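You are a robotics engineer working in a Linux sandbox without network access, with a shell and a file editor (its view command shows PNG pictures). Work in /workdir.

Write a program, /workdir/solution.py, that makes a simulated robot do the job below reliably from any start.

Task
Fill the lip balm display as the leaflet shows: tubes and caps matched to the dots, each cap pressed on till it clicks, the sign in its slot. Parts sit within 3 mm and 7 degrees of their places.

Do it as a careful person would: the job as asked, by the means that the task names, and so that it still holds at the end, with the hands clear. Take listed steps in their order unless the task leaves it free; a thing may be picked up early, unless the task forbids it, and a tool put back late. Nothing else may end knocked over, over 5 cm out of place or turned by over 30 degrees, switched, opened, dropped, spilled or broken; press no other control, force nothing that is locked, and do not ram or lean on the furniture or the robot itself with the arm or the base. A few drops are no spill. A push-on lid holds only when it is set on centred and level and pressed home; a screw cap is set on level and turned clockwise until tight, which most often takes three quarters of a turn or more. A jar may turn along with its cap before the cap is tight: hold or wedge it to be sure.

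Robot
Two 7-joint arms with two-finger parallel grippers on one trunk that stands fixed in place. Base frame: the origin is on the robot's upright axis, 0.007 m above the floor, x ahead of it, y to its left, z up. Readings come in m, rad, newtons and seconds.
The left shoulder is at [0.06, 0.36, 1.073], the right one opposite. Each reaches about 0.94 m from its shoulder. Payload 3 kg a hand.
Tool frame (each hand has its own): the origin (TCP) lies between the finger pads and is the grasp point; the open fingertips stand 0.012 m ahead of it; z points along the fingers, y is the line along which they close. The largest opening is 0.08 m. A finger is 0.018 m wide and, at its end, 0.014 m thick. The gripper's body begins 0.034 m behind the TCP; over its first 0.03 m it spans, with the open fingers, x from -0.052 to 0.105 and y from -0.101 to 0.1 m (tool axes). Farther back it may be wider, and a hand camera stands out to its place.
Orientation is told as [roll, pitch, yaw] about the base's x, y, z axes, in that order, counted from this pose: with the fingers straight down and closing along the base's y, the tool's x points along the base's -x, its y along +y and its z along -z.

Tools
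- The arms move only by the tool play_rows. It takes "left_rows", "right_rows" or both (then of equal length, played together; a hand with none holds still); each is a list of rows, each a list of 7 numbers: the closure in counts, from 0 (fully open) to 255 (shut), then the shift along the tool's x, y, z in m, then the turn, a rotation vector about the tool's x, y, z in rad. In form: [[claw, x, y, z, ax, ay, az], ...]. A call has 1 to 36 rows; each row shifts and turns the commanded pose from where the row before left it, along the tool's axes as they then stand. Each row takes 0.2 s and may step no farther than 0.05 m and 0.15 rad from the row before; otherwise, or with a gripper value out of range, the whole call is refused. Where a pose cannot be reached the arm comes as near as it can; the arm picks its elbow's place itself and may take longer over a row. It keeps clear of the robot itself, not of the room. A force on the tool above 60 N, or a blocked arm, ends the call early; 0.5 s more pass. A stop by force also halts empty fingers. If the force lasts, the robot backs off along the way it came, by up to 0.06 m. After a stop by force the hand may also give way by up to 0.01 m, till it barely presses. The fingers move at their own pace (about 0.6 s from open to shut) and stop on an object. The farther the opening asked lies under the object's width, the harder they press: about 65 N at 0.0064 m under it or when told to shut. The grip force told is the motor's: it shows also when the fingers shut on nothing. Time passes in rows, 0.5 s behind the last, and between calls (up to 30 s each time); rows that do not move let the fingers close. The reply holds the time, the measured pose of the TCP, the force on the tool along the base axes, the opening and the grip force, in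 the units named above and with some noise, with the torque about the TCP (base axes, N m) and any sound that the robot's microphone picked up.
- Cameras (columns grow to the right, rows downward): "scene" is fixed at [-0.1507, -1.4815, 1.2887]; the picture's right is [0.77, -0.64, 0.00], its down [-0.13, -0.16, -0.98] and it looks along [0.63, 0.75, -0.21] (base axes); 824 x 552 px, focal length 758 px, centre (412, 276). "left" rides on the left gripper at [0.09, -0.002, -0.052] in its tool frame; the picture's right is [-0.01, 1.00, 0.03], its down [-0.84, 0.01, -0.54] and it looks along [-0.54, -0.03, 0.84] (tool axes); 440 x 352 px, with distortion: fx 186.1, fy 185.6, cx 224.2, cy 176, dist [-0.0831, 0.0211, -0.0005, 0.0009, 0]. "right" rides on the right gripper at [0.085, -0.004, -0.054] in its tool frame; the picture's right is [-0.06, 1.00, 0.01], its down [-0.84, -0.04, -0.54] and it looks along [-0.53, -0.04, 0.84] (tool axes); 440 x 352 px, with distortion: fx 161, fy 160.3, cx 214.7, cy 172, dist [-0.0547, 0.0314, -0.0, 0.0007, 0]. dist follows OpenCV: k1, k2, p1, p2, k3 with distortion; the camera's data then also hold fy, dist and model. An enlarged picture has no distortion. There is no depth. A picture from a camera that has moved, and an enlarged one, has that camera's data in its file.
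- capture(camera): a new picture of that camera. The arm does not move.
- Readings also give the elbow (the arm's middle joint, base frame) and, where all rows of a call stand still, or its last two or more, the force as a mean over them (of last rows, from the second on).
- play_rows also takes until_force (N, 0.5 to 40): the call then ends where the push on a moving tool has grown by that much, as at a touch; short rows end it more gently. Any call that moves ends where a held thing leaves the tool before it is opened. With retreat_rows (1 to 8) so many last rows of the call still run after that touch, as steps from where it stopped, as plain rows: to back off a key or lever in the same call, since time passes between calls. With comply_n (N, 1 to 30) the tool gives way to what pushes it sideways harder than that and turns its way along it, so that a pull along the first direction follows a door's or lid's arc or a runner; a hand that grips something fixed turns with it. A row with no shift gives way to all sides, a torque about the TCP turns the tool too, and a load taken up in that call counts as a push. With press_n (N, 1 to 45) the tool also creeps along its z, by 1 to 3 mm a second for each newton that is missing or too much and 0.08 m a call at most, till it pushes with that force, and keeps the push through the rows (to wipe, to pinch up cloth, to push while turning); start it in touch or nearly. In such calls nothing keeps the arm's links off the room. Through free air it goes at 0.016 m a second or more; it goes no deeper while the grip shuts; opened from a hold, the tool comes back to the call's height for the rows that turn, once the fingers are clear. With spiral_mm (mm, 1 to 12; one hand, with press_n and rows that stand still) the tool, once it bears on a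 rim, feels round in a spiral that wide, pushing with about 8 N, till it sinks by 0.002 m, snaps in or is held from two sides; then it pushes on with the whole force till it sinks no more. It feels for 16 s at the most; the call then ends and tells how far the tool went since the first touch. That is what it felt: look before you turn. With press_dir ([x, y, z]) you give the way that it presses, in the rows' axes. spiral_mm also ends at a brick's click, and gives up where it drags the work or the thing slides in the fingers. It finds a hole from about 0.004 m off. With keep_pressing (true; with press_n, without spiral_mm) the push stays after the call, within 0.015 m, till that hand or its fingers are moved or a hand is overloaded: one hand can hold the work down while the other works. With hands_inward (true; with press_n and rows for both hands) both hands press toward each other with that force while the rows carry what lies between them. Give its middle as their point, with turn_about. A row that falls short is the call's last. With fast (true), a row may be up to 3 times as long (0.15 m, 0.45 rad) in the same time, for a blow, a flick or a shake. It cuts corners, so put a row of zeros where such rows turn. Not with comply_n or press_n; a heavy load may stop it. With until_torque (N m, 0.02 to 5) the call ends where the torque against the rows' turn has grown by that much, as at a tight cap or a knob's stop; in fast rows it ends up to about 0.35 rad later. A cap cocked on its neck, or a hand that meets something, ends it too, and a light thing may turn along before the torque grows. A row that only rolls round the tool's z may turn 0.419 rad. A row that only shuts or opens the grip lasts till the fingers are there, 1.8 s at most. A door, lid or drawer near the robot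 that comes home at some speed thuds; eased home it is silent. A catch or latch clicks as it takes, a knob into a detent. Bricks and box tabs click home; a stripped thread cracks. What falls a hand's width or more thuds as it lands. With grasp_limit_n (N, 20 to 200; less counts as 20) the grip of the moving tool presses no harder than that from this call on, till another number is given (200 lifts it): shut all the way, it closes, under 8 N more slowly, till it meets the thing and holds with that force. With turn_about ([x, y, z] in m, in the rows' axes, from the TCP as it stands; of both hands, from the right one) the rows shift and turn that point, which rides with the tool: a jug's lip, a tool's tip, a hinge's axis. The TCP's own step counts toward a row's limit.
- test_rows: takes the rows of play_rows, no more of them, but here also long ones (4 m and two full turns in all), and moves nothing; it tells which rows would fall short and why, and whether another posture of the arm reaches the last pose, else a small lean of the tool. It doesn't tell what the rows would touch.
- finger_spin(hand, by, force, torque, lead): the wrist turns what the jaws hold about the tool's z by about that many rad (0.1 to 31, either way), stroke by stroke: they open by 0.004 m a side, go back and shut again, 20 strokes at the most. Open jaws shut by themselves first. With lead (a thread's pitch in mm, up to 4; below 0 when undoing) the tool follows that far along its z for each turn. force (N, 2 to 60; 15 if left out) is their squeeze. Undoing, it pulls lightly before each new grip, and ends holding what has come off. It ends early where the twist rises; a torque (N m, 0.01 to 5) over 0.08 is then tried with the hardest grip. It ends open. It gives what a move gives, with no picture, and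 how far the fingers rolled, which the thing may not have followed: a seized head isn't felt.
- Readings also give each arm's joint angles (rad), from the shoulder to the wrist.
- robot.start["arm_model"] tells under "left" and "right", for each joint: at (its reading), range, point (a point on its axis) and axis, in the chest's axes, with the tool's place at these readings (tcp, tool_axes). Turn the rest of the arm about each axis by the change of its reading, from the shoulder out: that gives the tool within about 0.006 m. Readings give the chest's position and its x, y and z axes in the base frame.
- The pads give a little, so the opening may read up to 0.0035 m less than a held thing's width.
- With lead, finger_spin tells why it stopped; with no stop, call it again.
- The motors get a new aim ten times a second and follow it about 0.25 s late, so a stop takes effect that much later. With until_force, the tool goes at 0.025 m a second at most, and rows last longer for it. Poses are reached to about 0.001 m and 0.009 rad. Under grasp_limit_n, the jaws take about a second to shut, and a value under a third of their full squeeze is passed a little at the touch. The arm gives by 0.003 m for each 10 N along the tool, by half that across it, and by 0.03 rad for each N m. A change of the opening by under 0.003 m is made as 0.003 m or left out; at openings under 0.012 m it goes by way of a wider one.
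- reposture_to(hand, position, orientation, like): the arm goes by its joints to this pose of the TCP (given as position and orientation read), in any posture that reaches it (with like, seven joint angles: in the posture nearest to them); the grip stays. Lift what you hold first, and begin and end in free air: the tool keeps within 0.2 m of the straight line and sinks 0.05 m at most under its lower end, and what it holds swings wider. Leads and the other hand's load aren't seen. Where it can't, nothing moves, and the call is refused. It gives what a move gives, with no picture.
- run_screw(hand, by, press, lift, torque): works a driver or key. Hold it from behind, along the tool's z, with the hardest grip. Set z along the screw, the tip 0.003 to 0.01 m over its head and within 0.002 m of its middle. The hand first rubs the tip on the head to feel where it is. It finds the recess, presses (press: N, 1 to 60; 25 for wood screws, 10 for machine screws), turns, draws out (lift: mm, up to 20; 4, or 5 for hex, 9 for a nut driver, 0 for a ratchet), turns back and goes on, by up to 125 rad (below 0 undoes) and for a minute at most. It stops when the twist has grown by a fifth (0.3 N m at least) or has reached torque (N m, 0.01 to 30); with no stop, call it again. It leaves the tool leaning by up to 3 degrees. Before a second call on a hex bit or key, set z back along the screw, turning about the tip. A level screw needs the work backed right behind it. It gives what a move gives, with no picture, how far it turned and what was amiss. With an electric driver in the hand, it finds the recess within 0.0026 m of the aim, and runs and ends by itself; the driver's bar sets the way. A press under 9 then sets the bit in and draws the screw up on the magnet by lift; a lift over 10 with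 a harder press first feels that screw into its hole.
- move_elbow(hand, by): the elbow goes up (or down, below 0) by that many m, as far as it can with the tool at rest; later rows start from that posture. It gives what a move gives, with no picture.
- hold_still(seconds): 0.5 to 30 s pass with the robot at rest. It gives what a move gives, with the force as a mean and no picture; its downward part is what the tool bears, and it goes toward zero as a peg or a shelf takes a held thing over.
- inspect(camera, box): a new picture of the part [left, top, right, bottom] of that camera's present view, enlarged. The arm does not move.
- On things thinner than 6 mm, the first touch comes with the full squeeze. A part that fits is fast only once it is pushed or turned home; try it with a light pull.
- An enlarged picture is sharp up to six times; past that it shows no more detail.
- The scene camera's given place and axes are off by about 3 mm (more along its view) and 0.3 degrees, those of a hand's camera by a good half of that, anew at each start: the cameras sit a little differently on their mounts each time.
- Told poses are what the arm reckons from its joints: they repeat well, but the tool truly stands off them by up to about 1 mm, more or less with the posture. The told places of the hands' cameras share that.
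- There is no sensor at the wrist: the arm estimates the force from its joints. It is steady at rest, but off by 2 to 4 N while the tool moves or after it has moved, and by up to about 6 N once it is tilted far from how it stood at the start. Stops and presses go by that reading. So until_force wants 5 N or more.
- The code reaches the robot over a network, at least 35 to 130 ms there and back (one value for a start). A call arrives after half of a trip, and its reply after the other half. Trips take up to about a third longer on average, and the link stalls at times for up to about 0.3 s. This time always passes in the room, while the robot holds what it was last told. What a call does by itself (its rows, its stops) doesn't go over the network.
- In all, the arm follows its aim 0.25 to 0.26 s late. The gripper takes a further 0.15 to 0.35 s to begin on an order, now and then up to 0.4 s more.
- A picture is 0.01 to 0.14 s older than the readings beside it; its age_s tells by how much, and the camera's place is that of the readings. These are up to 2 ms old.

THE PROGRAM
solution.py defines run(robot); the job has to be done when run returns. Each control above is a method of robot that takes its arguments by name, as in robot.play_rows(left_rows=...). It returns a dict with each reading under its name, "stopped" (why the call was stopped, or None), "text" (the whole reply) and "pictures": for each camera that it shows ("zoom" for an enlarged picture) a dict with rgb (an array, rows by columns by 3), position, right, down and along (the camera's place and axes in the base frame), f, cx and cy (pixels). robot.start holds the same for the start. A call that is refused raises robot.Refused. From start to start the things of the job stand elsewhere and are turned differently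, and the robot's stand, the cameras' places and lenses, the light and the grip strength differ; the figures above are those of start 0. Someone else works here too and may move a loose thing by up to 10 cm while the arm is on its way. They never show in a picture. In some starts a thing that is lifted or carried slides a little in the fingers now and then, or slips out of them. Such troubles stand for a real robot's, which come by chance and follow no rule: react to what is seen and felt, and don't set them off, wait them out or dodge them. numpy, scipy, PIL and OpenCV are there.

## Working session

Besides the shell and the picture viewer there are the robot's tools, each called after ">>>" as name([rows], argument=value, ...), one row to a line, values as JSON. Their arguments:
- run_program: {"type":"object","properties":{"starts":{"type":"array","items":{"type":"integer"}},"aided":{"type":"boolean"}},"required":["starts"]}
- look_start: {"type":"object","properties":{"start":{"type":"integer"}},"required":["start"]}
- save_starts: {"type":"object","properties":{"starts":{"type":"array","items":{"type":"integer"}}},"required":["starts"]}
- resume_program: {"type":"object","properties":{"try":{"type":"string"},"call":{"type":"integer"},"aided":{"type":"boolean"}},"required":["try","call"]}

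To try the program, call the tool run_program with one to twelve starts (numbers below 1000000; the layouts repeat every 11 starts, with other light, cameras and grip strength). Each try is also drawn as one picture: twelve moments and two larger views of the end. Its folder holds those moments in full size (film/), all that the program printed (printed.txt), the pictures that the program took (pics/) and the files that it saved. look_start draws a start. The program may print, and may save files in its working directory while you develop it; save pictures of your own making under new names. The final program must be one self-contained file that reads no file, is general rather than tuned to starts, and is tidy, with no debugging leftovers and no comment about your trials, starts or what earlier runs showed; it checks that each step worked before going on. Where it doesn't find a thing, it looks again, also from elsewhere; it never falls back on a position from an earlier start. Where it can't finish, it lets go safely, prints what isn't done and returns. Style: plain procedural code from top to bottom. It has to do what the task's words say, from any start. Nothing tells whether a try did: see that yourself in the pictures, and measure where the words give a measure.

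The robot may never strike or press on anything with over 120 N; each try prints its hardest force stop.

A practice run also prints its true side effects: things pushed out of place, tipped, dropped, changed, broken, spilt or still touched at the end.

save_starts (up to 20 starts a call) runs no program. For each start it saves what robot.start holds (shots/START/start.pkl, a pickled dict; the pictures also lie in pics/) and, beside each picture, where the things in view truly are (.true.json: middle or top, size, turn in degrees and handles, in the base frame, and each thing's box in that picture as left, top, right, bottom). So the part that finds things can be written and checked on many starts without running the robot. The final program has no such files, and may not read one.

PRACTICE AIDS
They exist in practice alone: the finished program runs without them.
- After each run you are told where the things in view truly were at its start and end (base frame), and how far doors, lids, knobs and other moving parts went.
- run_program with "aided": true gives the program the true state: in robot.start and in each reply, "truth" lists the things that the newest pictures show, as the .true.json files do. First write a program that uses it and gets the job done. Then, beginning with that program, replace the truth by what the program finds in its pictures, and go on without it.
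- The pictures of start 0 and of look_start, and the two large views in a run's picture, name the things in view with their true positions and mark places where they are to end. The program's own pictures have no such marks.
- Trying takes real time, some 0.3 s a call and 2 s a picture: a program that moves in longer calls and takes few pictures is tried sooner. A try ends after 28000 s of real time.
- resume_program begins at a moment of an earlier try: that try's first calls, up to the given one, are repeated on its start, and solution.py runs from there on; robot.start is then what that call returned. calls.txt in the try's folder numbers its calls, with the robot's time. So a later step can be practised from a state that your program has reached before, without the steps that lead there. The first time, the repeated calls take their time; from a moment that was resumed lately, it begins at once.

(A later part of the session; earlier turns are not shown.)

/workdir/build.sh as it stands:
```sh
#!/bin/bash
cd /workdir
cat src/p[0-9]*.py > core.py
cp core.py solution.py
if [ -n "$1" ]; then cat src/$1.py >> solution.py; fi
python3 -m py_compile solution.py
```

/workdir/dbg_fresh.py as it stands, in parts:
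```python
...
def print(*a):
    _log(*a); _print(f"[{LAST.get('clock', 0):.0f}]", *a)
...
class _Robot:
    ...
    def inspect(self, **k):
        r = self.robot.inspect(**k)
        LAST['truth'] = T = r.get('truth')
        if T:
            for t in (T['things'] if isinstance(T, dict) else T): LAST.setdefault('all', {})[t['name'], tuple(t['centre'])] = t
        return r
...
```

>>> resume_program(try="066_start114", call=331)

```text
start 114: the program ran to its end; ended at 482 s after 0 calls; force stops 0; side effects: none; picture: runs/070_start114/film.png
truly, at the start (base frame, m): lip balm display stand middle [0.789, -0.059, 0.768], turned -88.0 degrees; open lip balm tube middle [0.775, 0.138, 0.77], turned 13.0 degrees; open lip balm tube middle [0.836, 0.194, 0.77], turned -87.0 degrees; open lip balm tube middle [0.835, 0.128, 0.77], turned 104.0 degrees; open lip balm tube middle [0.791, 0.224, 0.77], turned 121.0 degrees; open lip balm tube middle [0.826, 0.099, 0.77], turned -141.0 degrees; open lip balm tube middle [0.846, 0.243, 0.77], turned 126.0 degrees; open lip balm tube middle [0.747, 0.11, 0.77], turned 33.0 degrees; header sign middle [0.851, -0.303, 0.781], turned 84.0 degrees; lip balm cap middle [0.784, -0.276, 0.75], turned 54.0 degrees; lip balm cap middle [0.774, -0.344, 0.75], turned -77.0 degrees; lip balm cap middle [0.73, -0.301, 0.75], turned -96.0 degrees; lip balm cap middle [0.737, -0.222, 0.75], turned -64.0 degrees; lip balm cap middle [0.724, -0.357, 0.75], turned 82.0 degrees; lip balm cap middle [0.783, -0.385, 0.75], turned 115.0 degrees; lip balm cap middle [0.807, -0.226, 0.75], turned 74.0 degrees
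truly, at the end (base frame, m): lip balm display stand middle [0.789, -0.059, 0.768], turned -88.0 degrees; open lip balm tube middle [0.795, 0.002, 0.795], turned -17.0 degrees; open lip balm tube middle [0.797, -0.039, 0.795], turned -148.0 degrees; open lip balm tube middle [0.799, -0.079, 0.795], turned 144.0 degrees; open lip balm tube middle [0.801, -0.12, 0.795], turned 141.0 degrees; open lip balm tube middle [0.756, -0.019, 0.781], turned -92.0 degrees; open lip balm tube middle [0.757, -0.06, 0.781], turned 113.0 degrees; open lip balm tube middle [0.759, -0.102, 0.781], turned 40.0 degrees; header sign middle [0.851, -0.303, 0.781], turned 84.0 degrees; lip balm cap middle [0.795, 0.002, 0.821], turned 84.0 degrees; lip balm cap middle [0.797, -0.039, 0.821], turned 4.0 degrees; lip balm cap middle [0.799, -0.079, 0.821], turned -95.0 degrees; lip balm cap middle [0.801, -0.12, 0.821], turned -76.0 degrees; lip balm cap middle [0.756, -0.019, 0.807], turned 32.0 degrees; lip balm cap middle [0.757, -0.06, 0.808], turned 115.0 degrees; lip balm cap middle [0.807, -0.226, 0.75], turned 74.0 degrees
clock: 482.0
left_position: [0.5997, 0.4297, 1.0395]
left_orientation: [-0.005, -0.002, -0.007]
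left_ft_force: [2.7, -0.7, -1.1]
left_mean force: [2.69, -0.65, -1.05]
left_ft_torque: [-0.12, 0.27, -0.03]
left_width: 0.0198
left_gripper_force: 0.0
left_joint angles: [0.113, 0.023, -0.244, 2.128, 0.012, 0.993, -0.145]
left_elbow: [0.1491, 0.3701, 1.387]
right_position: [0.7557, -0.0605, 0.8492]
right_orientation: [0.004, -0.263, 0.701]
right_ft_force: [1.5, 0.8, 1.0]
right_mean force: [1.63, 0.91, 1.17]
right_ft_torque: [-0.26, 0.1, 0.16]
right_width: 0.0205
right_gripper_force: 0.0
right_joint angles: [0.243, 0.819, 0.187, 1.52, -0.082, 0.565, -0.284]
right_elbow: [0.3339, -0.277, 1.2299]
right joints allow a turn about the tool's z of: [2.793, -3.84]
chest position: [0.0, 0.0001, 1.0729]
chest axes: [[1.0, 0.0, 0.0], [0.0, 1.0, 0.0], [0.0, 0.0, 1.0]]
head pan, tilt: [-0.065, 0.723]
```

```bash
cd /workdir && cat > solution.py <<'E'
import numpy as np, cv2
from scipy.spatial.transform import Rotation
def run(robot):
    s = robot.start
    R = Rotation.from_euler("xyz", s["right_orientation"]).as_matrix() @ np.diag([-1., 1, -1])
    down = np.array([0, 0, -1.]) @ R
    def show(tag, r):
        print(tag, r["right_position"], r["right_ft_force"], [l for l in r["text"].split("\n") if "heard" in l], (r["stopped"] or "")[:40])
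    def pic(name):
        r = robot.inspect(camera="right", box=[165, 150, 275, 238])
        cv2.imwrite(name + ".png", r["pictures"]["zoom"]["rgb"][..., ::-1])
        T = r["truth"]; T = T["things"] if isinstance(T, dict) else T
        print(name, [(t["name"][-4:], t["centre"], t.get("tilt")) for t in T if abs(t["centre"][0] - 0.757) < 0.004])
    pic("g0")
    show("shut", robot.play_rows(right_rows=[[255, 0, 0, 0, 0, 0, 0]] * 10))
    show("near", robot.play_rows(right_rows=[[255, *(down * 0.008), 0, 0, 0]] * 2 + [[255, 0, 0, 0, 0, 0, 0]] * 2))
    show("touch", robot.play_rows(right_rows=[[255, *(down * 0.004), 0, 0, 0]] * 5, until_force=6))
    for f in (13, 21, 29, 37, 45):
        show(f, robot.play_rows(right_rows=[[255, 0, 0, 0, 0, 0, 0]] * 3, press_n=f, press_dir=down.tolist()))
    show("up", robot.play_rows(right_rows=[[255, *(-down * 0.012), 0, 0, 0]] * 2 + [[190, 0, 0, 0, 0, 0, 0]] * 4))
    pic("g1")
E
grep -h -B3 -A2 "heard: snap" runs/053_start9[1-4]/moves.txt | sed -E 's/ T=.*\] \[/ [/' | cut -c1-200 | head -90
```

```text
[201.1] press_cap>move l at=[790.  204.2 848. ] miss=[0.11 0.1  0.67] [-0.  -0.2 -0.2] F=[0.4 0.1 0.5] ["left joints allow a turn about the tool's z of: [3.142, -3.142]"]
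[202.4] press_cap>lower_till_touch l at=[790.5 204.3 843.5] miss=[ 0.5  0.1 13.5] [-0.  -0.2 -0.2] F=[0.3 1.  1. ] ["left joints allow a turn about the tool's z of: [3.142, -3.142]", "stopped in row 4
[203.5] work_on>press_cap l at=[791.8 204.3 842.8] miss=[ 1.3  0.  -0.7] [ 0.  -0.6 -0.2] F=[-0.2  1.  12.4] ["left joints allow a turn about the tool's z of: [3.142, -3.142]"]
[204.7] work_on>press_cap l at=[791.1 203.8 841.6] miss=[ 1.9 -0.5 -1.9] [-0.1 -0.9 -0.2] F=[ 0.3  0.8 18.4] ["left joints allow a turn about the tool's z of: [3.142, -3.142]", 'heard: snap']
[206.6] work_on>press_cap l at=[790.4 203.9 874. ] miss=[ -0.1   -0.4  -14.22] [ 0.2 -0.1 -0.2] F=[ 0.4 -0.7  0.3] ["left joints allow a turn about the tool's z of: [3.142, -3.142]"]
[210.4] travel>travel>move l at=[ 600.   430.6 1039.9] miss=[ 0.   0.6 -0.1] [ 0.1 -0.2 -0.1] F=[0.1 0.3 0.3] ["left joints allow a turn about the tool's z of: [3.491, -2.094]"]
--
[247.5] press_cap>move r at=[763.1  86.4 848.1] miss=[0.11 0.28 0.06] [-0.  -0.2 -0.1] F=[-2.   0.1  0.3] ["right joints allow a turn about the tool's z of: [2.094, -4.014]"]
[249.0] press_cap>lower_till_touch r at=[763.5  86.2 845.1] miss=[ 0.51  0.08 15.06] [ 0.2 -0.5 -0.1] F=[-1.8  1.3  0.8] ["right joints allow a turn about the tool's z of: [2.269, -4.014]", "stopped i
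[250.1] work_on>press_cap r at=[764.4  86.9 844.5] miss=[ 0.9  0.7 -0.6] [ 0.2 -0.4 -0.1] F=[-2.3  0.7 10.3] ["right joints allow a turn about the tool's z of: [2.269, -4.014]"]
[251.2] work_on>press_cap r at=[763.8  87.1 843.2] miss=[ 1.2  1.6 -1.9] [ 0.3 -0.6 -0.2] F=[-2.9 -0.1 19.3] ["right joints allow a turn about the tool's z of: [2.269, -4.014]", 'heard: snap']
[253.2] work_on>press_cap r at=[763.4  85.5 873.9] miss=[ -0.1   -0.7  -16.64] [ 0.  -0.  -0.2] F=[-1.7  1.3 -0.7] ["right joints allow a turn about the tool's z of: [2.269, -4.014]"]
[256.3] travel>travel>move r at=[ 826.2 -112.7  905.7] miss=[-0.34  0.08  0.07] [ 0.1 -0.1  0.1] F=[-1.2  1.1  0.2] ["right joints allow a turn about the tool's z of: [2.967, -3.665]"]
--
[292.7] press_cap>lower_till_touch l at=[772.5 123.6 843.3] miss=[ 1.13 -0.36 15.08] [ 0.1 -0.2 -0.2] F=[-0.4  0.1  2.1] ["left joints allow a turn about the tool's z of: [3.316, -2.967]", "stopped in
[293.8] work_on>press_cap l at=[772.7 123.3 842.8] miss=[ 0.2 -0.3 -0.5] [ 0.1 -0.6 -0.2] F=[-0.6  0.  11.9] ["left joints allow a turn about the tool's z of: [3.316, -2.967]"]
[295.0] work_on>press_cap l at=[774.4 123.8 842.5] miss=[ 2.1 -0.1 -0.8] [ 0.  -0.8 -0.2] F=[-1.1 -0.4 19.6] ["left joints allow a turn about the tool's z of: [3.316, -2.967]"]
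[296.1] work_on>press_cap l at=[773.5 123.2 841.5] miss=[ 3.1 -0.5 -1.8] [-0.  -1.  -0.2] F=[-1.6  0.2 27.1] ["left joints allow a turn about the tool's z of: [3.316, -2.967]", 'heard: snap']
[298.1] work_on>press_cap l at=[771.7 123.7 876. ] miss=[ -0.8    0.1  -18.98] [ 0.2 -0.3 -0.2] F=[0.9 0.5 1.6] ["left joints allow a turn about the tool's z of: [3.316, -2.967]"]
[301.7] travel>travel>move l at=[ 599.3  430.9 1039.1] miss=[-0.7  0.9 -0.9] [-0.  -0.3 -0.2] F=[ 0.4 -0.3  0.3] ["left joints allow a turn about the tool's z of: [3.491, -2.094]"]
--
[388.5] press_cap>move l at=[780.6 163.9 847.9] miss=[ 0.29 -0.97 -0.34] [ 0.2 -0.1 -0.2] F=[-0.1  1.3  1.7] ["left joints allow a turn about the tool's z of: [3.316, -2.967]"]
[389.9] press_cap>lower_till_touch l at=[781.3 163.7 843.5] miss=[ 0.7 -0.2 13.6] [ 0.2 -0.1 -0.2] F=[0.3 0.2 2.9] ["left joints allow a turn about the tool's z of: [3.316, -3.142]", "stopped in row 4
[391.0] work_on>press_cap l at=[781.9 163.8 842.8] miss=[ 0.6  0.1 -0.7] [ 0.2 -0.4 -0.2] F=[ 0.   0.1 11.6] ["left joints allow a turn about the tool's z of: [3.316, -3.142]"]
[392.1] work_on>press_cap l at=[782.4 163.7 841.7] miss=[ 1.7  0.1 -1.8] [ 0.1 -0.6 -0.2] F=[-1.1  0.1 18.4] ["left joints allow a turn about the tool's z of: [3.316, -3.142]", 'heard: snap']
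[394.1] work_on>press_cap l at=[780.5 164.5 875.6] miss=[ -0.8    0.8  -12.62] [ 0.3 -0.3 -0.2] F=[-0.2  1.1  0. ] ["left joints allow a turn about the tool's z of: [3.142, -2.967]"]
[397.2] travel>travel>move l at=[713.9 385.9 905.4] miss=[ 0.38  0.26 -0.23] [ 0.2 -0.2 -0.2] F=[2.1 0.3 0.7] ["left joints allow a turn about the tool's z of: [3.491, -3.316]"]
--
[556.5] press_cap>lower_till_touch l at=[737.1 153.7 829.8] miss=[ 0.6 -0.1 13.7] [-0.  -0.3 -0.4] F=[ 0.2 -0.7  2.3] ["left joints allow a turn about the tool's z of: [3.316, -3.316]", "stopped in ro
[557.6] work_on>press_cap l at=[738.1 153.2 829.2] miss=[ 1.  -0.5 -0.6] [-0.1 -0.6 -0.3] F=[-0.4 -0.3 12.6] ["left joints allow a turn about the tool's z of: [3.316, -3.316]"]
[558.7] work_on>press_cap l at=[738.2 153.  828.9] miss=[ 2.1 -1.2 -0.9] [-0.2 -0.9 -0.4] F=[-0.7 -0.2 20. ] ["left joints allow a turn about the tool's z of: [3.316, -3.316]"]
[559.9] work_on>press_cap l at=[738.2 154.1 827.8] miss=[ 3.2 -0.8 -2. ] [-0.2 -1.  -0.4] F=[-1.2  0.4 28.1] ["left joints allow a turn about the tool's z of: [3.316, -3.316]", 'heard: snap']
[561.8] work_on>press_cap l at=[736.4 153.4 863.5] miss=[ -0.7   -0.3  -18.78] [-0.  -0.3 -0.3] F=[-0.1 -0.9 -0.5] ["left joints allow a turn about the tool's z of: [3.316, -3.142]"]
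[565.1] travel>travel>move l at=[740.1 -56.  904.7] miss=[-1.12  0.41 -0.93] [ 0.1 -0.4 -0.3] F=[0.1 0.3 1.4] ["left joints allow a turn about the tool's z of: [3.84, -2.269]"]
--
[597.4] press_cap>lower_till_touch l at=[725.5 114.1 829.7] miss=[ 1.05 -0.24 13.76] [-0.1 -0.1 -0.2] F=[ 1.7 -0.1  2.1] ["left joints allow a turn about the tool's z of: [3.142, -3.316]", "stopped in
[598.5] work_on>press_cap l at=[726.1 113.5 829.2] miss=[ 0.6 -0.6 -0.5] [-0.1 -0.5 -0.2] F=[ 1.   0.4 11. ] ["left joints allow a turn about the tool's z of: [3.142, -3.316]"]
[599.6] work_on>press_cap l at=[726.4 113.8 828.8] miss=[ 1.5 -0.9 -0.9] [-0.3 -0.8 -0.2] F=[ 0.   0.4 20.5] ["left joints allow a turn about the tool's z of: [3.142, -3.316]"]
[600.8] work_on>press_cap l at=[727.  114.1 827.6] miss=[ 3.  -0.9 -2.1] [-0.3 -0.9 -0.2] F=[-1.4  1.  27.1] ["left joints allow a turn about the tool's z of: [3.142, -3.316]", 'heard: snap']
[602.7] work_on>press_cap l at=[724.6 114.5 863.1] miss=[ -0.9    0.4  -18.28] [-0.  -0.3 -0.2] F=[ 0.7  0.4 -0.3] ["left joints allow a turn about the tool's z of: [3.142, -3.316]"]
[609.1] travel>travel>move l at=[ 751.9 -154.1  905.6] miss=[-1.8  -0.02 -0.03] [-0.1 -0.4 -0.4] F=[1.1 1.6 2.1] ["left joints allow a turn about the tool's z of: [1.047, -5.585]"]
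--
[643.9] press_cap>move l at=[746.5 192.9 832.7] miss=[0.41 0.39 0.41] [-0.1 -0.1 -0.2] F=[0.3 0.4 0.4] ["left joints allow a turn about the tool's z of: [3.142, -3.316]"]
[645.1] press_cap>lower_till_touch l at=[746.8 192.8 829.6] miss=[ 0.3 -0.1 14.9] [-0.1 -0.1 -0.2] F=[0.9 0.3 1.9] ["left joints allow a turn about the tool's z of: [3.142, -3.316]", "stopped in row 4
[646.3] work_on>press_cap l at=[748.  192.4 828.9] miss=[ 1.2 -0.4 -0.7] [-0.1 -0.4 -0.2] F=[ 0.   0.7 12. ] ["left joints allow a turn about the tool's z of: [3.142, -3.316]"]
[647.4] work_on>press_cap l at=[747.6 192.9 827.9] miss=[ 2.  -0.3 -1.7] [-0.1 -0.5 -0.2] F=[ 0.1  1.  18.5] ["left joints allow a turn about the tool's z of: [3.142, -3.316]", 'heard: snap']
[649.4] work_on>press_cap l at=[746.  192.3 861.2] miss=[ -0.8  -0.5 -13.2] [-0.  -0.2 -0.2] F=[ 0.5  0.6 -0.2] ["left joints allow a turn about the tool's z of: [3.142, -3.316]"]
[653.3] travel>travel>move l at=[ 600.   431.6 1038.8] miss=[ 0.   1.6 -1.2] [-0.2 -0.3 -0.4] F=[-0.7 -0.4  1.6] ["left joints allow a turn about the tool's z of: [3.491, -2.094]"]
--
[196.2] press_cap>move r at=[796.9   2.5 848.6] miss=[-0.36  0.13  0.43] [ 0.2  0.1 -0.2] F=[-0.1 -0.3  1.3] ["right joints allow a turn about the tool's z of: [2.269, -3.84]"]
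[197.6] press_cap>lower_till_touch r at=[797.3   2.5 844.6] miss=[ 0.04  0.13 14.43] [ 0.2  0.1 -0.2] F=[ 0.1 -1.1  1.9] ["right joints allow a turn about the tool's z of: [2.269, -3.84]", "stopped in
[198.8] work_on>press_cap r at=[797.8   3.5 843.7] miss=[ 0.5  1.  -0.9] [ 0.3 -0.2 -0.2] F=[-0.9 -1.7 11.7] ["right joints allow a turn about the tool's z of: [2.269, -3.84]"]
[199.9] work_on>press_cap r at=[798.4   2.5 842.6] miss=[ 1.6  1.  -2. ] [ 0.4 -0.5 -0.2] F=[-1.3 -2.  19.5] ["right joints allow a turn about the tool's z of: [2.269, -3.84]", 'heard: snap']
[201.9] work_on>press_cap r at=[796.7   2.9 874.2] miss=[ -0.6   0.4 -16. ] [-0.1 -0.1 -0.2] F=[ 0.4  0.4 -0.4] ["right joints allow a turn about the tool's z of: [2.269, -3.84]"]
[205.6] travel>travel>move r at=[ 771.9 -344.2  905.6] miss=[-0.9  -0.23 -0.35] [ 0.3  0.1 -0. ] F=[-1.1 -0.2  0.8] ["right joints allow a turn about the tool's z of: [1.92, -4.712]"]
--
[265.4] press_cap>move r at=[800.9 -77.5 848.4] miss=[-0.51  0.23  0.3 ] [-0.   0.1  0.1] F=[ 0.  -0.2  2.1] ["right joints allow a turn about the tool's z of: [2.443, -3.665]"]
[266.8] press_cap>lower_till_touch r at=[801.  -77.3 843.6] miss=[ 0.1  0.2 13.2] [-0.   0.1  0.1] F=[-1.2 -0.7  2.8] ["right joints allow a turn about the tool's z of: [2.443, -3.665]", "stopped in r
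[267.9] work_on>press_cap r at=[801.6 -78.  843. ] miss=[ 0.6 -0.7 -0.6] [ 0.  -0.1  0.1] F=[-0.7 -1.6 10.7] ["right joints allow a turn about the tool's z of: [2.443, -3.665]"]
[269.1] work_on>press_cap r at=[801.7 -76.7 842.2] miss=[ 1.3 -0.1 -1.4] [ 0.1 -0.3  0.1] F=[-0.7 -1.7 18.1] ["right joints allow a turn about the tool's z of: [2.443, -3.665]", 'heard: snap']
[271.1] work_on>press_cap r at=[800.5 -78.5 874.4] miss=[ -0.5   -1.2  -13.68] [-0.  -0.1  0.1] F=[-1.2 -1.2 -0.8] ["right joints allow a turn about the tool's z of: [2.443, -3.665]"]
[274.4] travel>travel>move r at=[ 736.6 -222.   905.5] miss=[ 0.24  0.27 -0.45] [-0.1  0.2 -0. ] F=[0.4 0.4 1.1] ["right joints allow a turn about the tool's z of: [3.316, -3.142]"]
--
[301.1] press_cap>lower_till_touch r at=[ 799.3 -121.8  843.2] miss=[-0.09 -0.22 12.87] [ 0.1 -0.1 -0. ] F=[-1.  -0.1  4.1] ["right joints allow a turn about the tool's z of: [2.967, -3.142]", "stoppe
[302.2] work_on>press_cap r at=[ 799.7 -121.4  842.7] miss=[ 0.4  0.4 -0.5] [ 0.2 -0.2 -0. ] F=[-0.9  0.5 12. ] ["right joints allow a turn about the tool's z of: [2.967, -3.142]"]
[303.4] work_on>press_cap r at=[ 800.4 -121.4  842.2] miss=[ 1.5  0.8 -1. ] [ 0.4 -0.6 -0. ] F=[-1.3  0.6 19.7] ["right joints allow a turn about the tool's z of: [2.967, -3.142]"]
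[304.6] work_on>press_cap r at=[ 800.7 -121.6  841.2] miss=[ 2.9  1.  -2. ] [ 0.3 -0.8 -0. ] F=[-1.9 -0.1 26.7] ["right joints allow a turn about the tool's z of: [2.967, -3.142]", 'heard: snap']
[306.5] work_on>press_cap r at=[ 798.6 -121.7  875.1] miss=[ -0.7    0.1  -19.46] [ 0.  0. -0.] F=[ 0.4 -0.2  1.8] ["right joints allow a turn about the tool's z of: [2.967, -3.142]"]
[310.4] travel>travel>move r at=[ 844.7 -397.3  906.3] miss=[-0.1  -0.67  0.35] [-0.1  0.1  0. ] F=[-1.   0.6  1.9] ["right joints allow a turn about the tool's z of: [3.142, -3.316]"]
--
[219.9] work_on>press_cap l at=[838.5  93.3 855. ] miss=[ 2.  -0.  -0.9] [-0.1 -0.6  0. ] F=[-2.5 -0.1 19.1] ["left joints allow a turn about the tool's z of: [3.84, -2.269]"]
[221.2] work_on>press_cap l at=[838.   93.  854.5] miss=[ 2.8 -0.6 -1.4] [-0.2 -0.9  0. ] F=[-3.7  0.7 27.3] ["left joints allow a turn about the tool's z of: [3.84, -2.269]"]
[222.4] work_on>press_cap l at=[838.   93.3 854. ] miss=[ 3.6 -0.9 -1.9] [-0.3 -1.1  0. ] F=[-4.2  0.8 35.8] ["left joints allow a turn about the tool's z of: [3.84, -2.269]"]
[223.6] work_on>press_cap l at=[838.2  93.  853.4] miss=[ 4.6 -1.5 -2.5] [-0.4 -1.4  0. ] F=[-4.8  1.5 43.7] ["left joints allow a turn about the tool's z of: [3.84, -2.269]", 'heard: snap']
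[225.8] work_on>press_cap l at=[836.7  94.  884.2] miss=[ -0.5    0.4  -36.66] [ 0.2 -0.2  0. ] F=[ 0.1 -1.6 -0.5] ["left joints allow a turn about the tool's z of: [3.84, -2.269]"]
[229.7] travel>travel>move l at=[ 599.2  429.9 1040.3] miss=[-0.8 -0.1  0.3] [-0.   0.2  0.1] F=[ 0.5 -1.7 -0.6] ["left joints allow a turn about the tool's z of: [3.491, -2.094]"]
--
[284.3] work_on>press_cap l at=[825.5  53.9 854.8] miss=[ 1.3 -1.1 -1. ] [-0.1 -0.5  0.1] F=[-0.9 -0.2 21.1] ["left joints allow a turn about the tool's z of: [3.84, -2.094]"]
[285.6] work_on>press_cap l at=[825.5  54.7 854.4] miss=[ 1.7 -1.  -1.4] [-0.1 -0.6  0.1] F=[-1.6  0.4 27.7] ["left joints allow a turn about the tool's z of: [3.84, -2.269]"]
[286.8] work_on>press_cap l at=[826.   54.6 854.3] miss=[ 2.6 -1.  -1.5] [-0.3 -0.8  0.1] F=[-3.6  0.5 35.7] ["left joints allow a turn about the tool's z of: [3.84, -2.269]"]
[288.0] work_on>press_cap l at=[826.3  53.8 853.4] miss=[ 3.8 -1.8 -2.4] [-0.4 -1.   0.1] F=[-3.4  0.8 43. ] ["left joints allow a turn about the tool's z of: [3.84, -2.269]", 'heard: snap']
[290.3] work_on>press_cap l at=[823.6  55.  884.4] miss=[ -1.5   0.4 -35.8] [0.1 0.  0.1] F=[-0.5 -0.2 -0.5] ["left joints allow a turn about the tool's z of: [3.84, -2.094]"]
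[294.2] travel>travel>move l at=[ 599.6  429.5 1040.1] miss=[-0.4 -0.5  0.1] [-0.2  0.1  0. ] F=[ 0.1 -0.9  0.6] ["left joints allow a turn about the tool's z of: [3.491, -2.094]"]
--
[332.0] work_on>press_cap r at=[810.4  16.8 855.7] miss=[ 1.6  0.8 -0.8] [ 0.3 -0.5  0.5] F=[-0.4 -1.2 19.4] ["right joints allow a turn about the tool's z of: [2.269, -3.84]"]
[333.3] work_on>press_cap r at=[810.2  16.5 855.3] miss=[ 2.2  1.1 -1.2] [ 0.5 -0.8  0.4] F=[-1.5 -1.2 27.5] ["right joints allow a turn about the tool's z of: [2.269, -3.84]"]
[334.5] work_on>press_cap r at=[810.6  16.4 854.8] miss=[ 3.2  1.3 -1.7] [ 0.6 -1.   0.5] F=[-2.6 -1.8 35.3] ["right joints allow a turn about the tool's z of: [2.269, -3.84]"]
[335.7] work_on>press_cap r at=[810.6  16.4 854.3] miss=[ 4.2  1.5 -2.2] [ 0.6 -1.3  0.3] F=[-2.7 -2.2 42.3] ["right joints allow a turn about the tool's z of: [2.269, -3.84]", 'heard: snap']
[338.0] work_on>press_cap r at=[808.9  16.  885.7] miss=[ -0.7   -0.2  -34.64] [-0.  -0.2  0.4] F=[-0.7 -0.3 -0.1] ["right joints allow a turn about the tool's z of: [2.269, -3.84]"]
[340.7] travel>travel>move r at=[ 746.5 -150.4  917.3] miss=[ 1.58 -0.42  0.59] [-0.1  0.   0.5] F=[-0.3 -1.6  0.3] ["right joints allow a turn about the tool's z of: [3.142, -3.316]"]
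```

>>> resume_program(try="066_start114", call=331, aided=true)

```text
start 114: the program ran to its end; ended at 496 s after 11 calls; force stops 0; side effects: wj balm purple cap is still touched; picture: runs/071_start114/film.png
truly, at the start (base frame, m): lip balm display stand middle [0.789, -0.059, 0.768], turned -88.0 degrees; open lip balm tube middle [0.775, 0.138, 0.77], turned 13.0 degrees; open lip balm tube middle [0.836, 0.194, 0.77], turned -87.0 degrees; open lip balm tube middle [0.835, 0.128, 0.77], turned 104.0 degrees; open lip balm tube middle [0.791, 0.224, 0.77], turned 121.0 degrees; open lip balm tube middle [0.826, 0.099, 0.77], turned -141.0 degrees; open lip balm tube middle [0.846, 0.243, 0.77], turned 126.0 degrees; open lip balm tube middle [0.747, 0.11, 0.77], turned 33.0 degrees; header sign middle [0.851, -0.303, 0.781], turned 84.0 degrees; lip balm cap middle [0.784, -0.276, 0.75], turned 54.0 degrees; lip balm cap middle [0.774, -0.344, 0.75], turned -77.0 degrees; lip balm cap middle [0.73, -0.301, 0.75], turned -96.0 degrees; lip balm cap middle [0.737, -0.222, 0.75], turned -64.0 degrees; lip balm cap middle [0.724, -0.357, 0.75], turned 82.0 degrees; lip balm cap middle [0.783, -0.385, 0.75], turned 115.0 degrees; lip balm cap middle [0.807, -0.226, 0.75], turned 74.0 degrees
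truly, at the end (base frame, m): lip balm display stand middle [0.789, -0.059, 0.768], turned -88.0 degrees; open lip balm tube middle [0.795, 0.002, 0.795], turned -17.0 degrees; open lip balm tube middle [0.797, -0.038, 0.795], turned -148.0 degrees; open lip balm tube middle [0.799, -0.079, 0.795], turned 144.0 degrees; open lip balm tube middle [0.801, -0.12, 0.795], turned 141.0 degrees; open lip balm tube middle [0.756, -0.019, 0.781], turned -92.0 degrees; open lip balm tube middle [0.756, -0.058, 0.781], turned 112.0 degrees; open lip balm tube middle [0.759, -0.102, 0.781], turned 40.0 degrees; header sign middle [0.851, -0.303, 0.781], turned 84.0 degrees; lip balm cap middle [0.795, 0.002, 0.821], turned 84.0 degrees; lip balm cap middle [0.797, -0.038, 0.821], turned 4.0 degrees; lip balm cap middle [0.799, -0.079, 0.821], turned -95.0 degrees; lip balm cap middle [0.801, -0.12, 0.821], turned -76.0 degrees; lip balm cap middle [0.756, -0.019, 0.807], turned 32.0 degrees; lip balm cap middle [0.753, -0.055, 0.808], turned 114.0 degrees; lip balm kit board middle [0.746, -0.065, 0.743], turned -96.0 degrees
g0 [('tube', [0.756, -0.019, 0.781], 0), ('tube', [0.757, -0.06, 0.781], 0), ('tube', [0.759, -0.102, 0.781], 0), (' cap', [0.756, -0.019, 0.807], 0), (' cap', [0.757, -0.06, 0.808], 0)]
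shut [0.7557, -0.0606, 0.8493] [1.5, 0.9, 0.9] [] 
near [0.7549, -0.0604, 0.8339] [2.7, 0.7, 1.8] [] 
touch [0.7554, -0.0603, 0.8315] [2.7, 0.3, 1.8] [] stopped in row 3 (right hand): the force
13 [0.7566, -0.0601, 0.8307] [1.7, -1.1, 11.8] [] 
21 [0.7579, -0.0598, 0.8306] [0.1, -1.6, 20.6] [] 
29 [0.7582, -0.0598, 0.8304] [-1.2, -2.5, 28.0] [] 
37 [0.759, -0.0596, 0.8305] [-3.0, -3.3, 35.4] [] 
45 [0.7597, -0.0592, 0.8303] [-4.7, -4.7, 44.7] [] 
up [0.7559, -0.0595, 0.8302] [1.6, 0.0, 9.7] [] 
g1 [('tube', [0.756, -0.019, 0.781], 0), ('tube', [0.756, -0.058, 0.781], 9), ('tube', [0.759, -0.102, 0.781], 0), (' cap', [0.756, -0.019, 0.807], 0)]
```

```bash
cd /workdir && cat > solution.py <<'E'
import numpy as np, cv2
from scipy.spatial.transform import Rotation
def run(robot):
    s = robot.start
    R = Rotation.from_euler("xyz", s["right_orientation"]).as_matrix() @ np.diag([-1., 1, -1])
    down = np.array([0, 0, -1.]) @ R
    def show(tag, r):
        print(tag, r["right_position"], r["right_ft_force"], r["right_width"], [l for l in r["text"].split("\n") if "heard" in l], (r["stopped"] or "")[:40])
    def pic(name):
        r = robot.inspect(camera="right", box=[135, 130, 295, 258])
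        cv2.imwrite(name + ".png", r["pictures"]["zoom"]["rgb"][..., ::-1])
        T = r["truth"]; T = T["things"] if isinstance(T, dict) else T
        print(name, [(t["name"][-4:], t["centre"], t.get("tilt")) for t in T if abs(t["centre"][0] - 0.757) < 0.006])
    show("start", s)
    pic("g0")
    show("shut", robot.play_rows(right_rows=[[255, 0, 0, 0, 0, 0, 0]] * 10, grasp_limit_n=22))
    show("lift", robot.play_rows(right_rows=[[255, *(-down * 0.002), 0, 0, 0]] * 5 + [[255, 0, 0, 0, 0, 0, 0]] * 5))
    pic("g1")
E
```

```text
(no output)
```

>>> resume_program(try="066_start114", call=329, aided=true)

```text
start 114: the program ran to its end; ended at 485 s after 4 calls; force stops 0; side effects: wj balm purple cap is still touched; picture: runs/072_start114/film.png
truly, at the start (base frame, m): lip balm display stand middle [0.789, -0.059, 0.768], turned -88.0 degrees; open lip balm tube middle [0.775, 0.138, 0.77], turned 13.0 degrees; open lip balm tube middle [0.836, 0.194, 0.77], turned -87.0 degrees; open lip balm tube middle [0.835, 0.128, 0.77], turned 104.0 degrees; open lip balm tube middle [0.791, 0.224, 0.77], turned 121.0 degrees; open lip balm tube middle [0.826, 0.099, 0.77], turned -141.0 degrees; open lip balm tube middle [0.846, 0.243, 0.77], turned 126.0 degrees; open lip balm tube middle [0.747, 0.11, 0.77], turned 33.0 degrees; header sign middle [0.851, -0.303, 0.781], turned 84.0 degrees; lip balm cap middle [0.784, -0.276, 0.75], turned 54.0 degrees; lip balm cap middle [0.774, -0.344, 0.75], turned -77.0 degrees; lip balm cap middle [0.73, -0.301, 0.75], turned -96.0 degrees; lip balm cap middle [0.737, -0.222, 0.75], turned -64.0 degrees; lip balm cap middle [0.724, -0.357, 0.75], turned 82.0 degrees; lip balm cap middle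 [0.783, -0.385, 0.75], turned 115.0 degrees; lip balm cap middle [0.807, -0.226, 0.75], turned 74.0 degrees
truly, at the end (base frame, m): lip balm display stand middle [0.789, -0.059, 0.768], turned -88.0 degrees; open lip balm tube middle [0.795, 0.002, 0.795], turned -17.0 degrees; open lip balm tube middle [0.797, -0.039, 0.795], turned -148.0 degrees; open lip balm tube middle [0.799, -0.079, 0.795], turned 144.0 degrees; open lip balm tube middle [0.801, -0.12, 0.795], turned 141.0 degrees; open lip balm tube middle [0.756, -0.019, 0.781], turned -92.0 degrees; open lip balm tube middle [0.757, -0.061, 0.788], turned 113.0 degrees; open lip balm tube middle [0.759, -0.102, 0.781], turned 40.0 degrees; header sign middle [0.851, -0.303, 0.781], turned 84.0 degrees; lip balm cap middle [0.795, 0.002, 0.821], turned 84.0 degrees; lip balm cap middle [0.797, -0.039, 0.821], turned 4.0 degrees; lip balm cap middle [0.799, -0.079, 0.821], turned -95.0 degrees; lip balm cap middle [0.801, -0.12, 0.821], turned -76.0 degrees; lip balm cap middle [0.756, -0.019, 0.807], turned 32.0 degrees; lip balm cap middle [0.757, -0.061, 0.815], turned 115.0 degrees; lip balm kit board middle [0.746, -0.065, 0.743], turned -96.0 degrees
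start [0.7551, -0.0608, 0.8148] [1.8, -1.3, 2.0] 0.0205 ['heard: snap'] 
g0 [('tube', [0.756, -0.019, 0.781], 0), ('tube', [0.757, -0.06, 0.781], 0), ('tube', [0.759, -0.102, 0.781], 0), (' cap', [0.756, -0.019, 0.807], 0), (' cap', [0.757, -0.06, 0.808], 0)]
shut [0.7551, -0.0608, 0.8149] [1.8, -1.2, 1.8] 0.0148 [] 
lift [0.7551, -0.0615, 0.8217] [3.2, -0.8, 1.5] 0.0148 [] 
g1 [('tube', [0.756, -0.019, 0.781], 0), ('tube', [0.757, -0.061, 0.788], 0), ('tube', [0.759, -0.102, 0.781], 0), (' cap', [0.756, -0.019, 0.807], 0), (' cap', [0.757, -0.061, 0.815], 0)]
```

>>> resume_program(try="066_start114", call=350, aided=true)

```text
start 114: the program ran to its end; ended at 513 s after 4 calls; force stops 0; side effects: wj balm pink cap is still touched; picture: runs/073_start114/film.png
truly, at the start (base frame, m): lip balm display stand middle [0.789, -0.059, 0.768], turned -88.0 degrees; open lip balm tube middle [0.775, 0.138, 0.77], turned 13.0 degrees; open lip balm tube middle [0.836, 0.194, 0.77], turned -87.0 degrees; open lip balm tube middle [0.835, 0.128, 0.77], turned 104.0 degrees; open lip balm tube middle [0.791, 0.224, 0.77], turned 121.0 degrees; open lip balm tube middle [0.826, 0.099, 0.77], turned -141.0 degrees; open lip balm tube middle [0.846, 0.243, 0.77], turned 126.0 degrees; open lip balm tube middle [0.747, 0.11, 0.77], turned 33.0 degrees; header sign middle [0.851, -0.303, 0.781], turned 84.0 degrees; lip balm cap middle [0.784, -0.276, 0.75], turned 54.0 degrees; lip balm cap middle [0.774, -0.344, 0.75], turned -77.0 degrees; lip balm cap middle [0.73, -0.301, 0.75], turned -96.0 degrees; lip balm cap middle [0.737, -0.222, 0.75], turned -64.0 degrees; lip balm cap middle [0.724, -0.357, 0.75], turned 82.0 degrees; lip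 balm cap middle [0.783, -0.385, 0.75], turned 115.0 degrees; lip balm cap middle [0.807, -0.226, 0.75], turned 74.0 degrees
truly, at the end (base frame, m): lip balm display stand middle [0.789, -0.059, 0.768], turned -88.0 degrees; open lip balm tube middle [0.795, 0.002, 0.795], turned -17.0 degrees; open lip balm tube middle [0.797, -0.039, 0.795], turned -148.0 degrees; open lip balm tube middle [0.799, -0.079, 0.795], turned 144.0 degrees; open lip balm tube middle [0.801, -0.12, 0.795], turned 141.0 degrees; open lip balm tube middle [0.756, -0.019, 0.781], turned -92.0 degrees; open lip balm tube middle [0.757, -0.06, 0.781], turned 113.0 degrees; open lip balm tube middle [0.759, -0.102, 0.781], turned 40.0 degrees; header sign middle [0.851, -0.303, 0.781], turned 84.0 degrees; lip balm cap middle [0.795, 0.002, 0.821], turned 84.0 degrees; lip balm cap middle [0.797, -0.039, 0.821], turned 4.0 degrees; lip balm cap middle [0.799, -0.079, 0.821], turned -95.0 degrees; lip balm cap middle [0.801, -0.12, 0.821], turned -76.0 degrees; lip balm cap middle [0.756, -0.019, 0.807], turned 32.0 degrees; lip balm cap middle [0.759, -0.101, 0.818], turned 103.0 degrees; lip balm kit board middle [0.746, -0.065, 0.743], turned -96.0 degrees
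start [0.7582, -0.1008, 0.8144] [1.3, 0.3, 2.2] 0.0198 [] 
g0 [('tube', [0.756, -0.019, 0.781], 0), ('tube', [0.757, -0.06, 0.781], 0), ('tube', [0.759, -0.102, 0.781], 0), (' cap', [0.756, -0.019, 0.807], 0), (' cap', [0.757, -0.06, 0.808], 0), (' cap', [0.759, -0.102, 0.808], 0)]
shut [0.7582, -0.1008, 0.8144] [1.3, 0.5, 2.3] 0.0148 [] 
lift [0.7582, -0.1003, 0.8248] [1.9, -0.6, -0.2] 0.0148 [] 
g1 [('tube', [0.756, -0.019, 0.781], 0), ('tube', [0.757, -0.06, 0.781], 0), ('tube', [0.759, -0.102, 0.781], 0), (' cap', [0.756, -0.019, 0.807], 0), (' cap', [0.757, -0.06, 0.808], 0), (' cap', [0.759, -0.101, 0.818], 0)]
```

```bash
cd /workdir && ./build.sh && cmp solution.py plain_D.py && cmp solution.py runs/066_start116/solution.py && echo "identical to the program of run 066"
cat > t_gap.py <<'E'
import glob,cv2,numpy as np,sys
d='runs/066_start116'
calls=[l.split() for l in open(d+'/calls.txt')]
pics=sorted(glob.glob(d+'/pics/*zoom*.png'),key=lambda s:int(s.split('/')[-1].split('_')[0]))
ins=[i+1 for i,c in enumerate(calls) if c[3]=='inspect']
m=dict(zip(ins,pics))
ims=[]
sel=[c for c in ins if c>=44][:30]
for c in sel:
    im=cv2.resize(cv2.imread(m[c]),(320,256)); cv2.putText(im,f"{c} {calls[c-1][1]}s",(5,20),0,0.6,(0,0,255),2); ims.append(im)
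cv2.imwrite('v/drop116.png',np.vstack([np.hstack(ims[i:i+6]) for i in range(0,30,6)]))
E
python3 t_gap.py; sed -n 42,58p runs/066_start116/calls.txt
cat > t_end066.py <<'E'
import numpy as np
# stand x,y,yaw ; tubes ; sign x,y,yaw (true end values told by the run)
D={113:((.767,.146,-104),[(.79,.202),(.781,.164),(.77,.124),(.761,.085),(.746,.192),(.737,.153),(.726,.114)],(.81,.135,76)),
114:((.789,-.059,-88),[(.795,.002),(.797,-.039),(.799,-.079),(.801,-.12),(.756,-.019),(.757,-.06),(.759,-.101)],(.833,-.057,92)),
115:((.81,.038,-108),[(.838,.094),(.825,.055),(.813,.016),(.8,-.023),(.792,.087),(.78,.049),(.766,.009)],(.853,.025,72)),
116:((.785,.104,-103),[(.808,.164),(.799,.122),(.79,.081),(.78,.041),(.763,.153),(.753,.112),(.744,.071)],(.83,.095,77)),
117:((.779,-.002,-77),[(.774,.064),(.784,.021),(.794,-.02),(.803,-.062),(.737,.032),(.747,-.009),(.757,-.051)],(.825,.008,103)),
118:((.806,.076,-69),[(.792,.136),(.807,.099),(.821,.061),(.836,.023),(.762,.103),(.777,.064),(.792,.027)],(.847,.093,111)),
119:((.779,-.052,-107),[(.807,.005),(.795,-.034),(.782,-.075),(.77,-.115),(.76,-.003),(.748,-.043),(.736,-.083)],(.825,-.066,73)),
120:((.777,.019,-93),[(.791,.083),(.789,.041),(.786,-.003),(.784,-.047),(.746,.064),(.743,.02),(.742,-.023)],(.826,.016,87)),
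121:((.767,-.029,-112),[(.801,.027),(.784,-.013),(.768,-.052),(.752,-.092),(.753,.023),(.736,-.016),(.721,-.056)],(.81,-.048,68)),
122:((.79,-.039,-98),[(.808,.022),(.802,-.019),(.797,-.06),(.791,-.101),(.764,.007),(.759,-.034),(.753,-.075)],(.834,-.044,82)),
123:((.781,-.066,-86),[(.787,.001),(.79,-.043),(.793,-.086),(.796,-.131),(.745,-.024),(.748,-.067),(.751,-.111)],(.826,-.064,94))}
H=np.array([(10,66),(10,22),(10,-22),(10,-66),(-34,44),(-34,0),(-34,-44)],float)
for s,(st,T,sg) in D.items():
    a=np.radians(st[2]+90); R=np.array([[np.cos(a),-np.sin(a)],[np.sin(a),np.cos(a)]])
    L=(np.array(T)-st[:2])@R*1e3; k=(L*H).sum()/(H*H).sum()
    S=(np.array(sg[:2])-st[:2])@R*1e3-(48*k,0)
    print(s,f"k={k:.3f} worst tube {np.linalg.norm(L-k*H,axis=1).max():.1f} mm, sign {np.linalg.norm(S):.1f} mm {S.round(1)}, turn {sg[2]-st[2]-180}")
E
python3 t_end066.py
```

```text
identical to the program of run 066
42 62.2 s inspect
43 64.1 s play_rows
44 64.2 s inspect
45 65.2 s play_rows
46 67.2 s play_rows
47 68.9 s play_rows
48 70.1 s play_rows
49 72.3 s play_rows
50 76.1 s play_rows
51 79.3 s play_rows
52 82.3 s play_rows
53 82.4 s inspect
54 82.5 s inspect
55 82.6 s inspect
56 86.5 s play_rows
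57 86.6 s inspect
58 86.7 s inspect
113 k=0.917 worst tube 1.1 mm, sign 0.5 mm [ 0.4 -0.3], turn 0
114 k=0.927 worst tube 1.2 mm, sign 0.6 mm [-0.4  0.5], turn 0
115 k=0.936 worst tube 1.2 mm, sign 0.9 mm [-0.   0.9], turn 0
116 k=0.956 worst tube 0.8 mm, sign 1.4 mm [-0.   1.4], turn 0
117 k=0.974 worst tube 1.2 mm, sign 0.7 mm [ 0.3 -0.6], turn 0
118 k=0.919 worst tube 1.0 mm, sign 1.2 mm [0.2 1.2], turn 0
119 k=0.953 worst tube 1.1 mm, sign 2.4 mm [2.4 0.1], turn 0
120 k=0.988 worst tube 1.3 mm, sign 1.7 mm [ 1.6 -0.4], turn 0
121 k=0.971 worst tube 1.0 mm, sign 1.6 mm [ 0.4 -1.5], turn 0
122 k=0.939 worst tube 1.0 mm, sign 1.4 mm [-0.8  1.2], turn 0
123 k=0.994 worst tube 1.5 mm, sign 2.9 mm [-2.7 -1.1], turn 0
```

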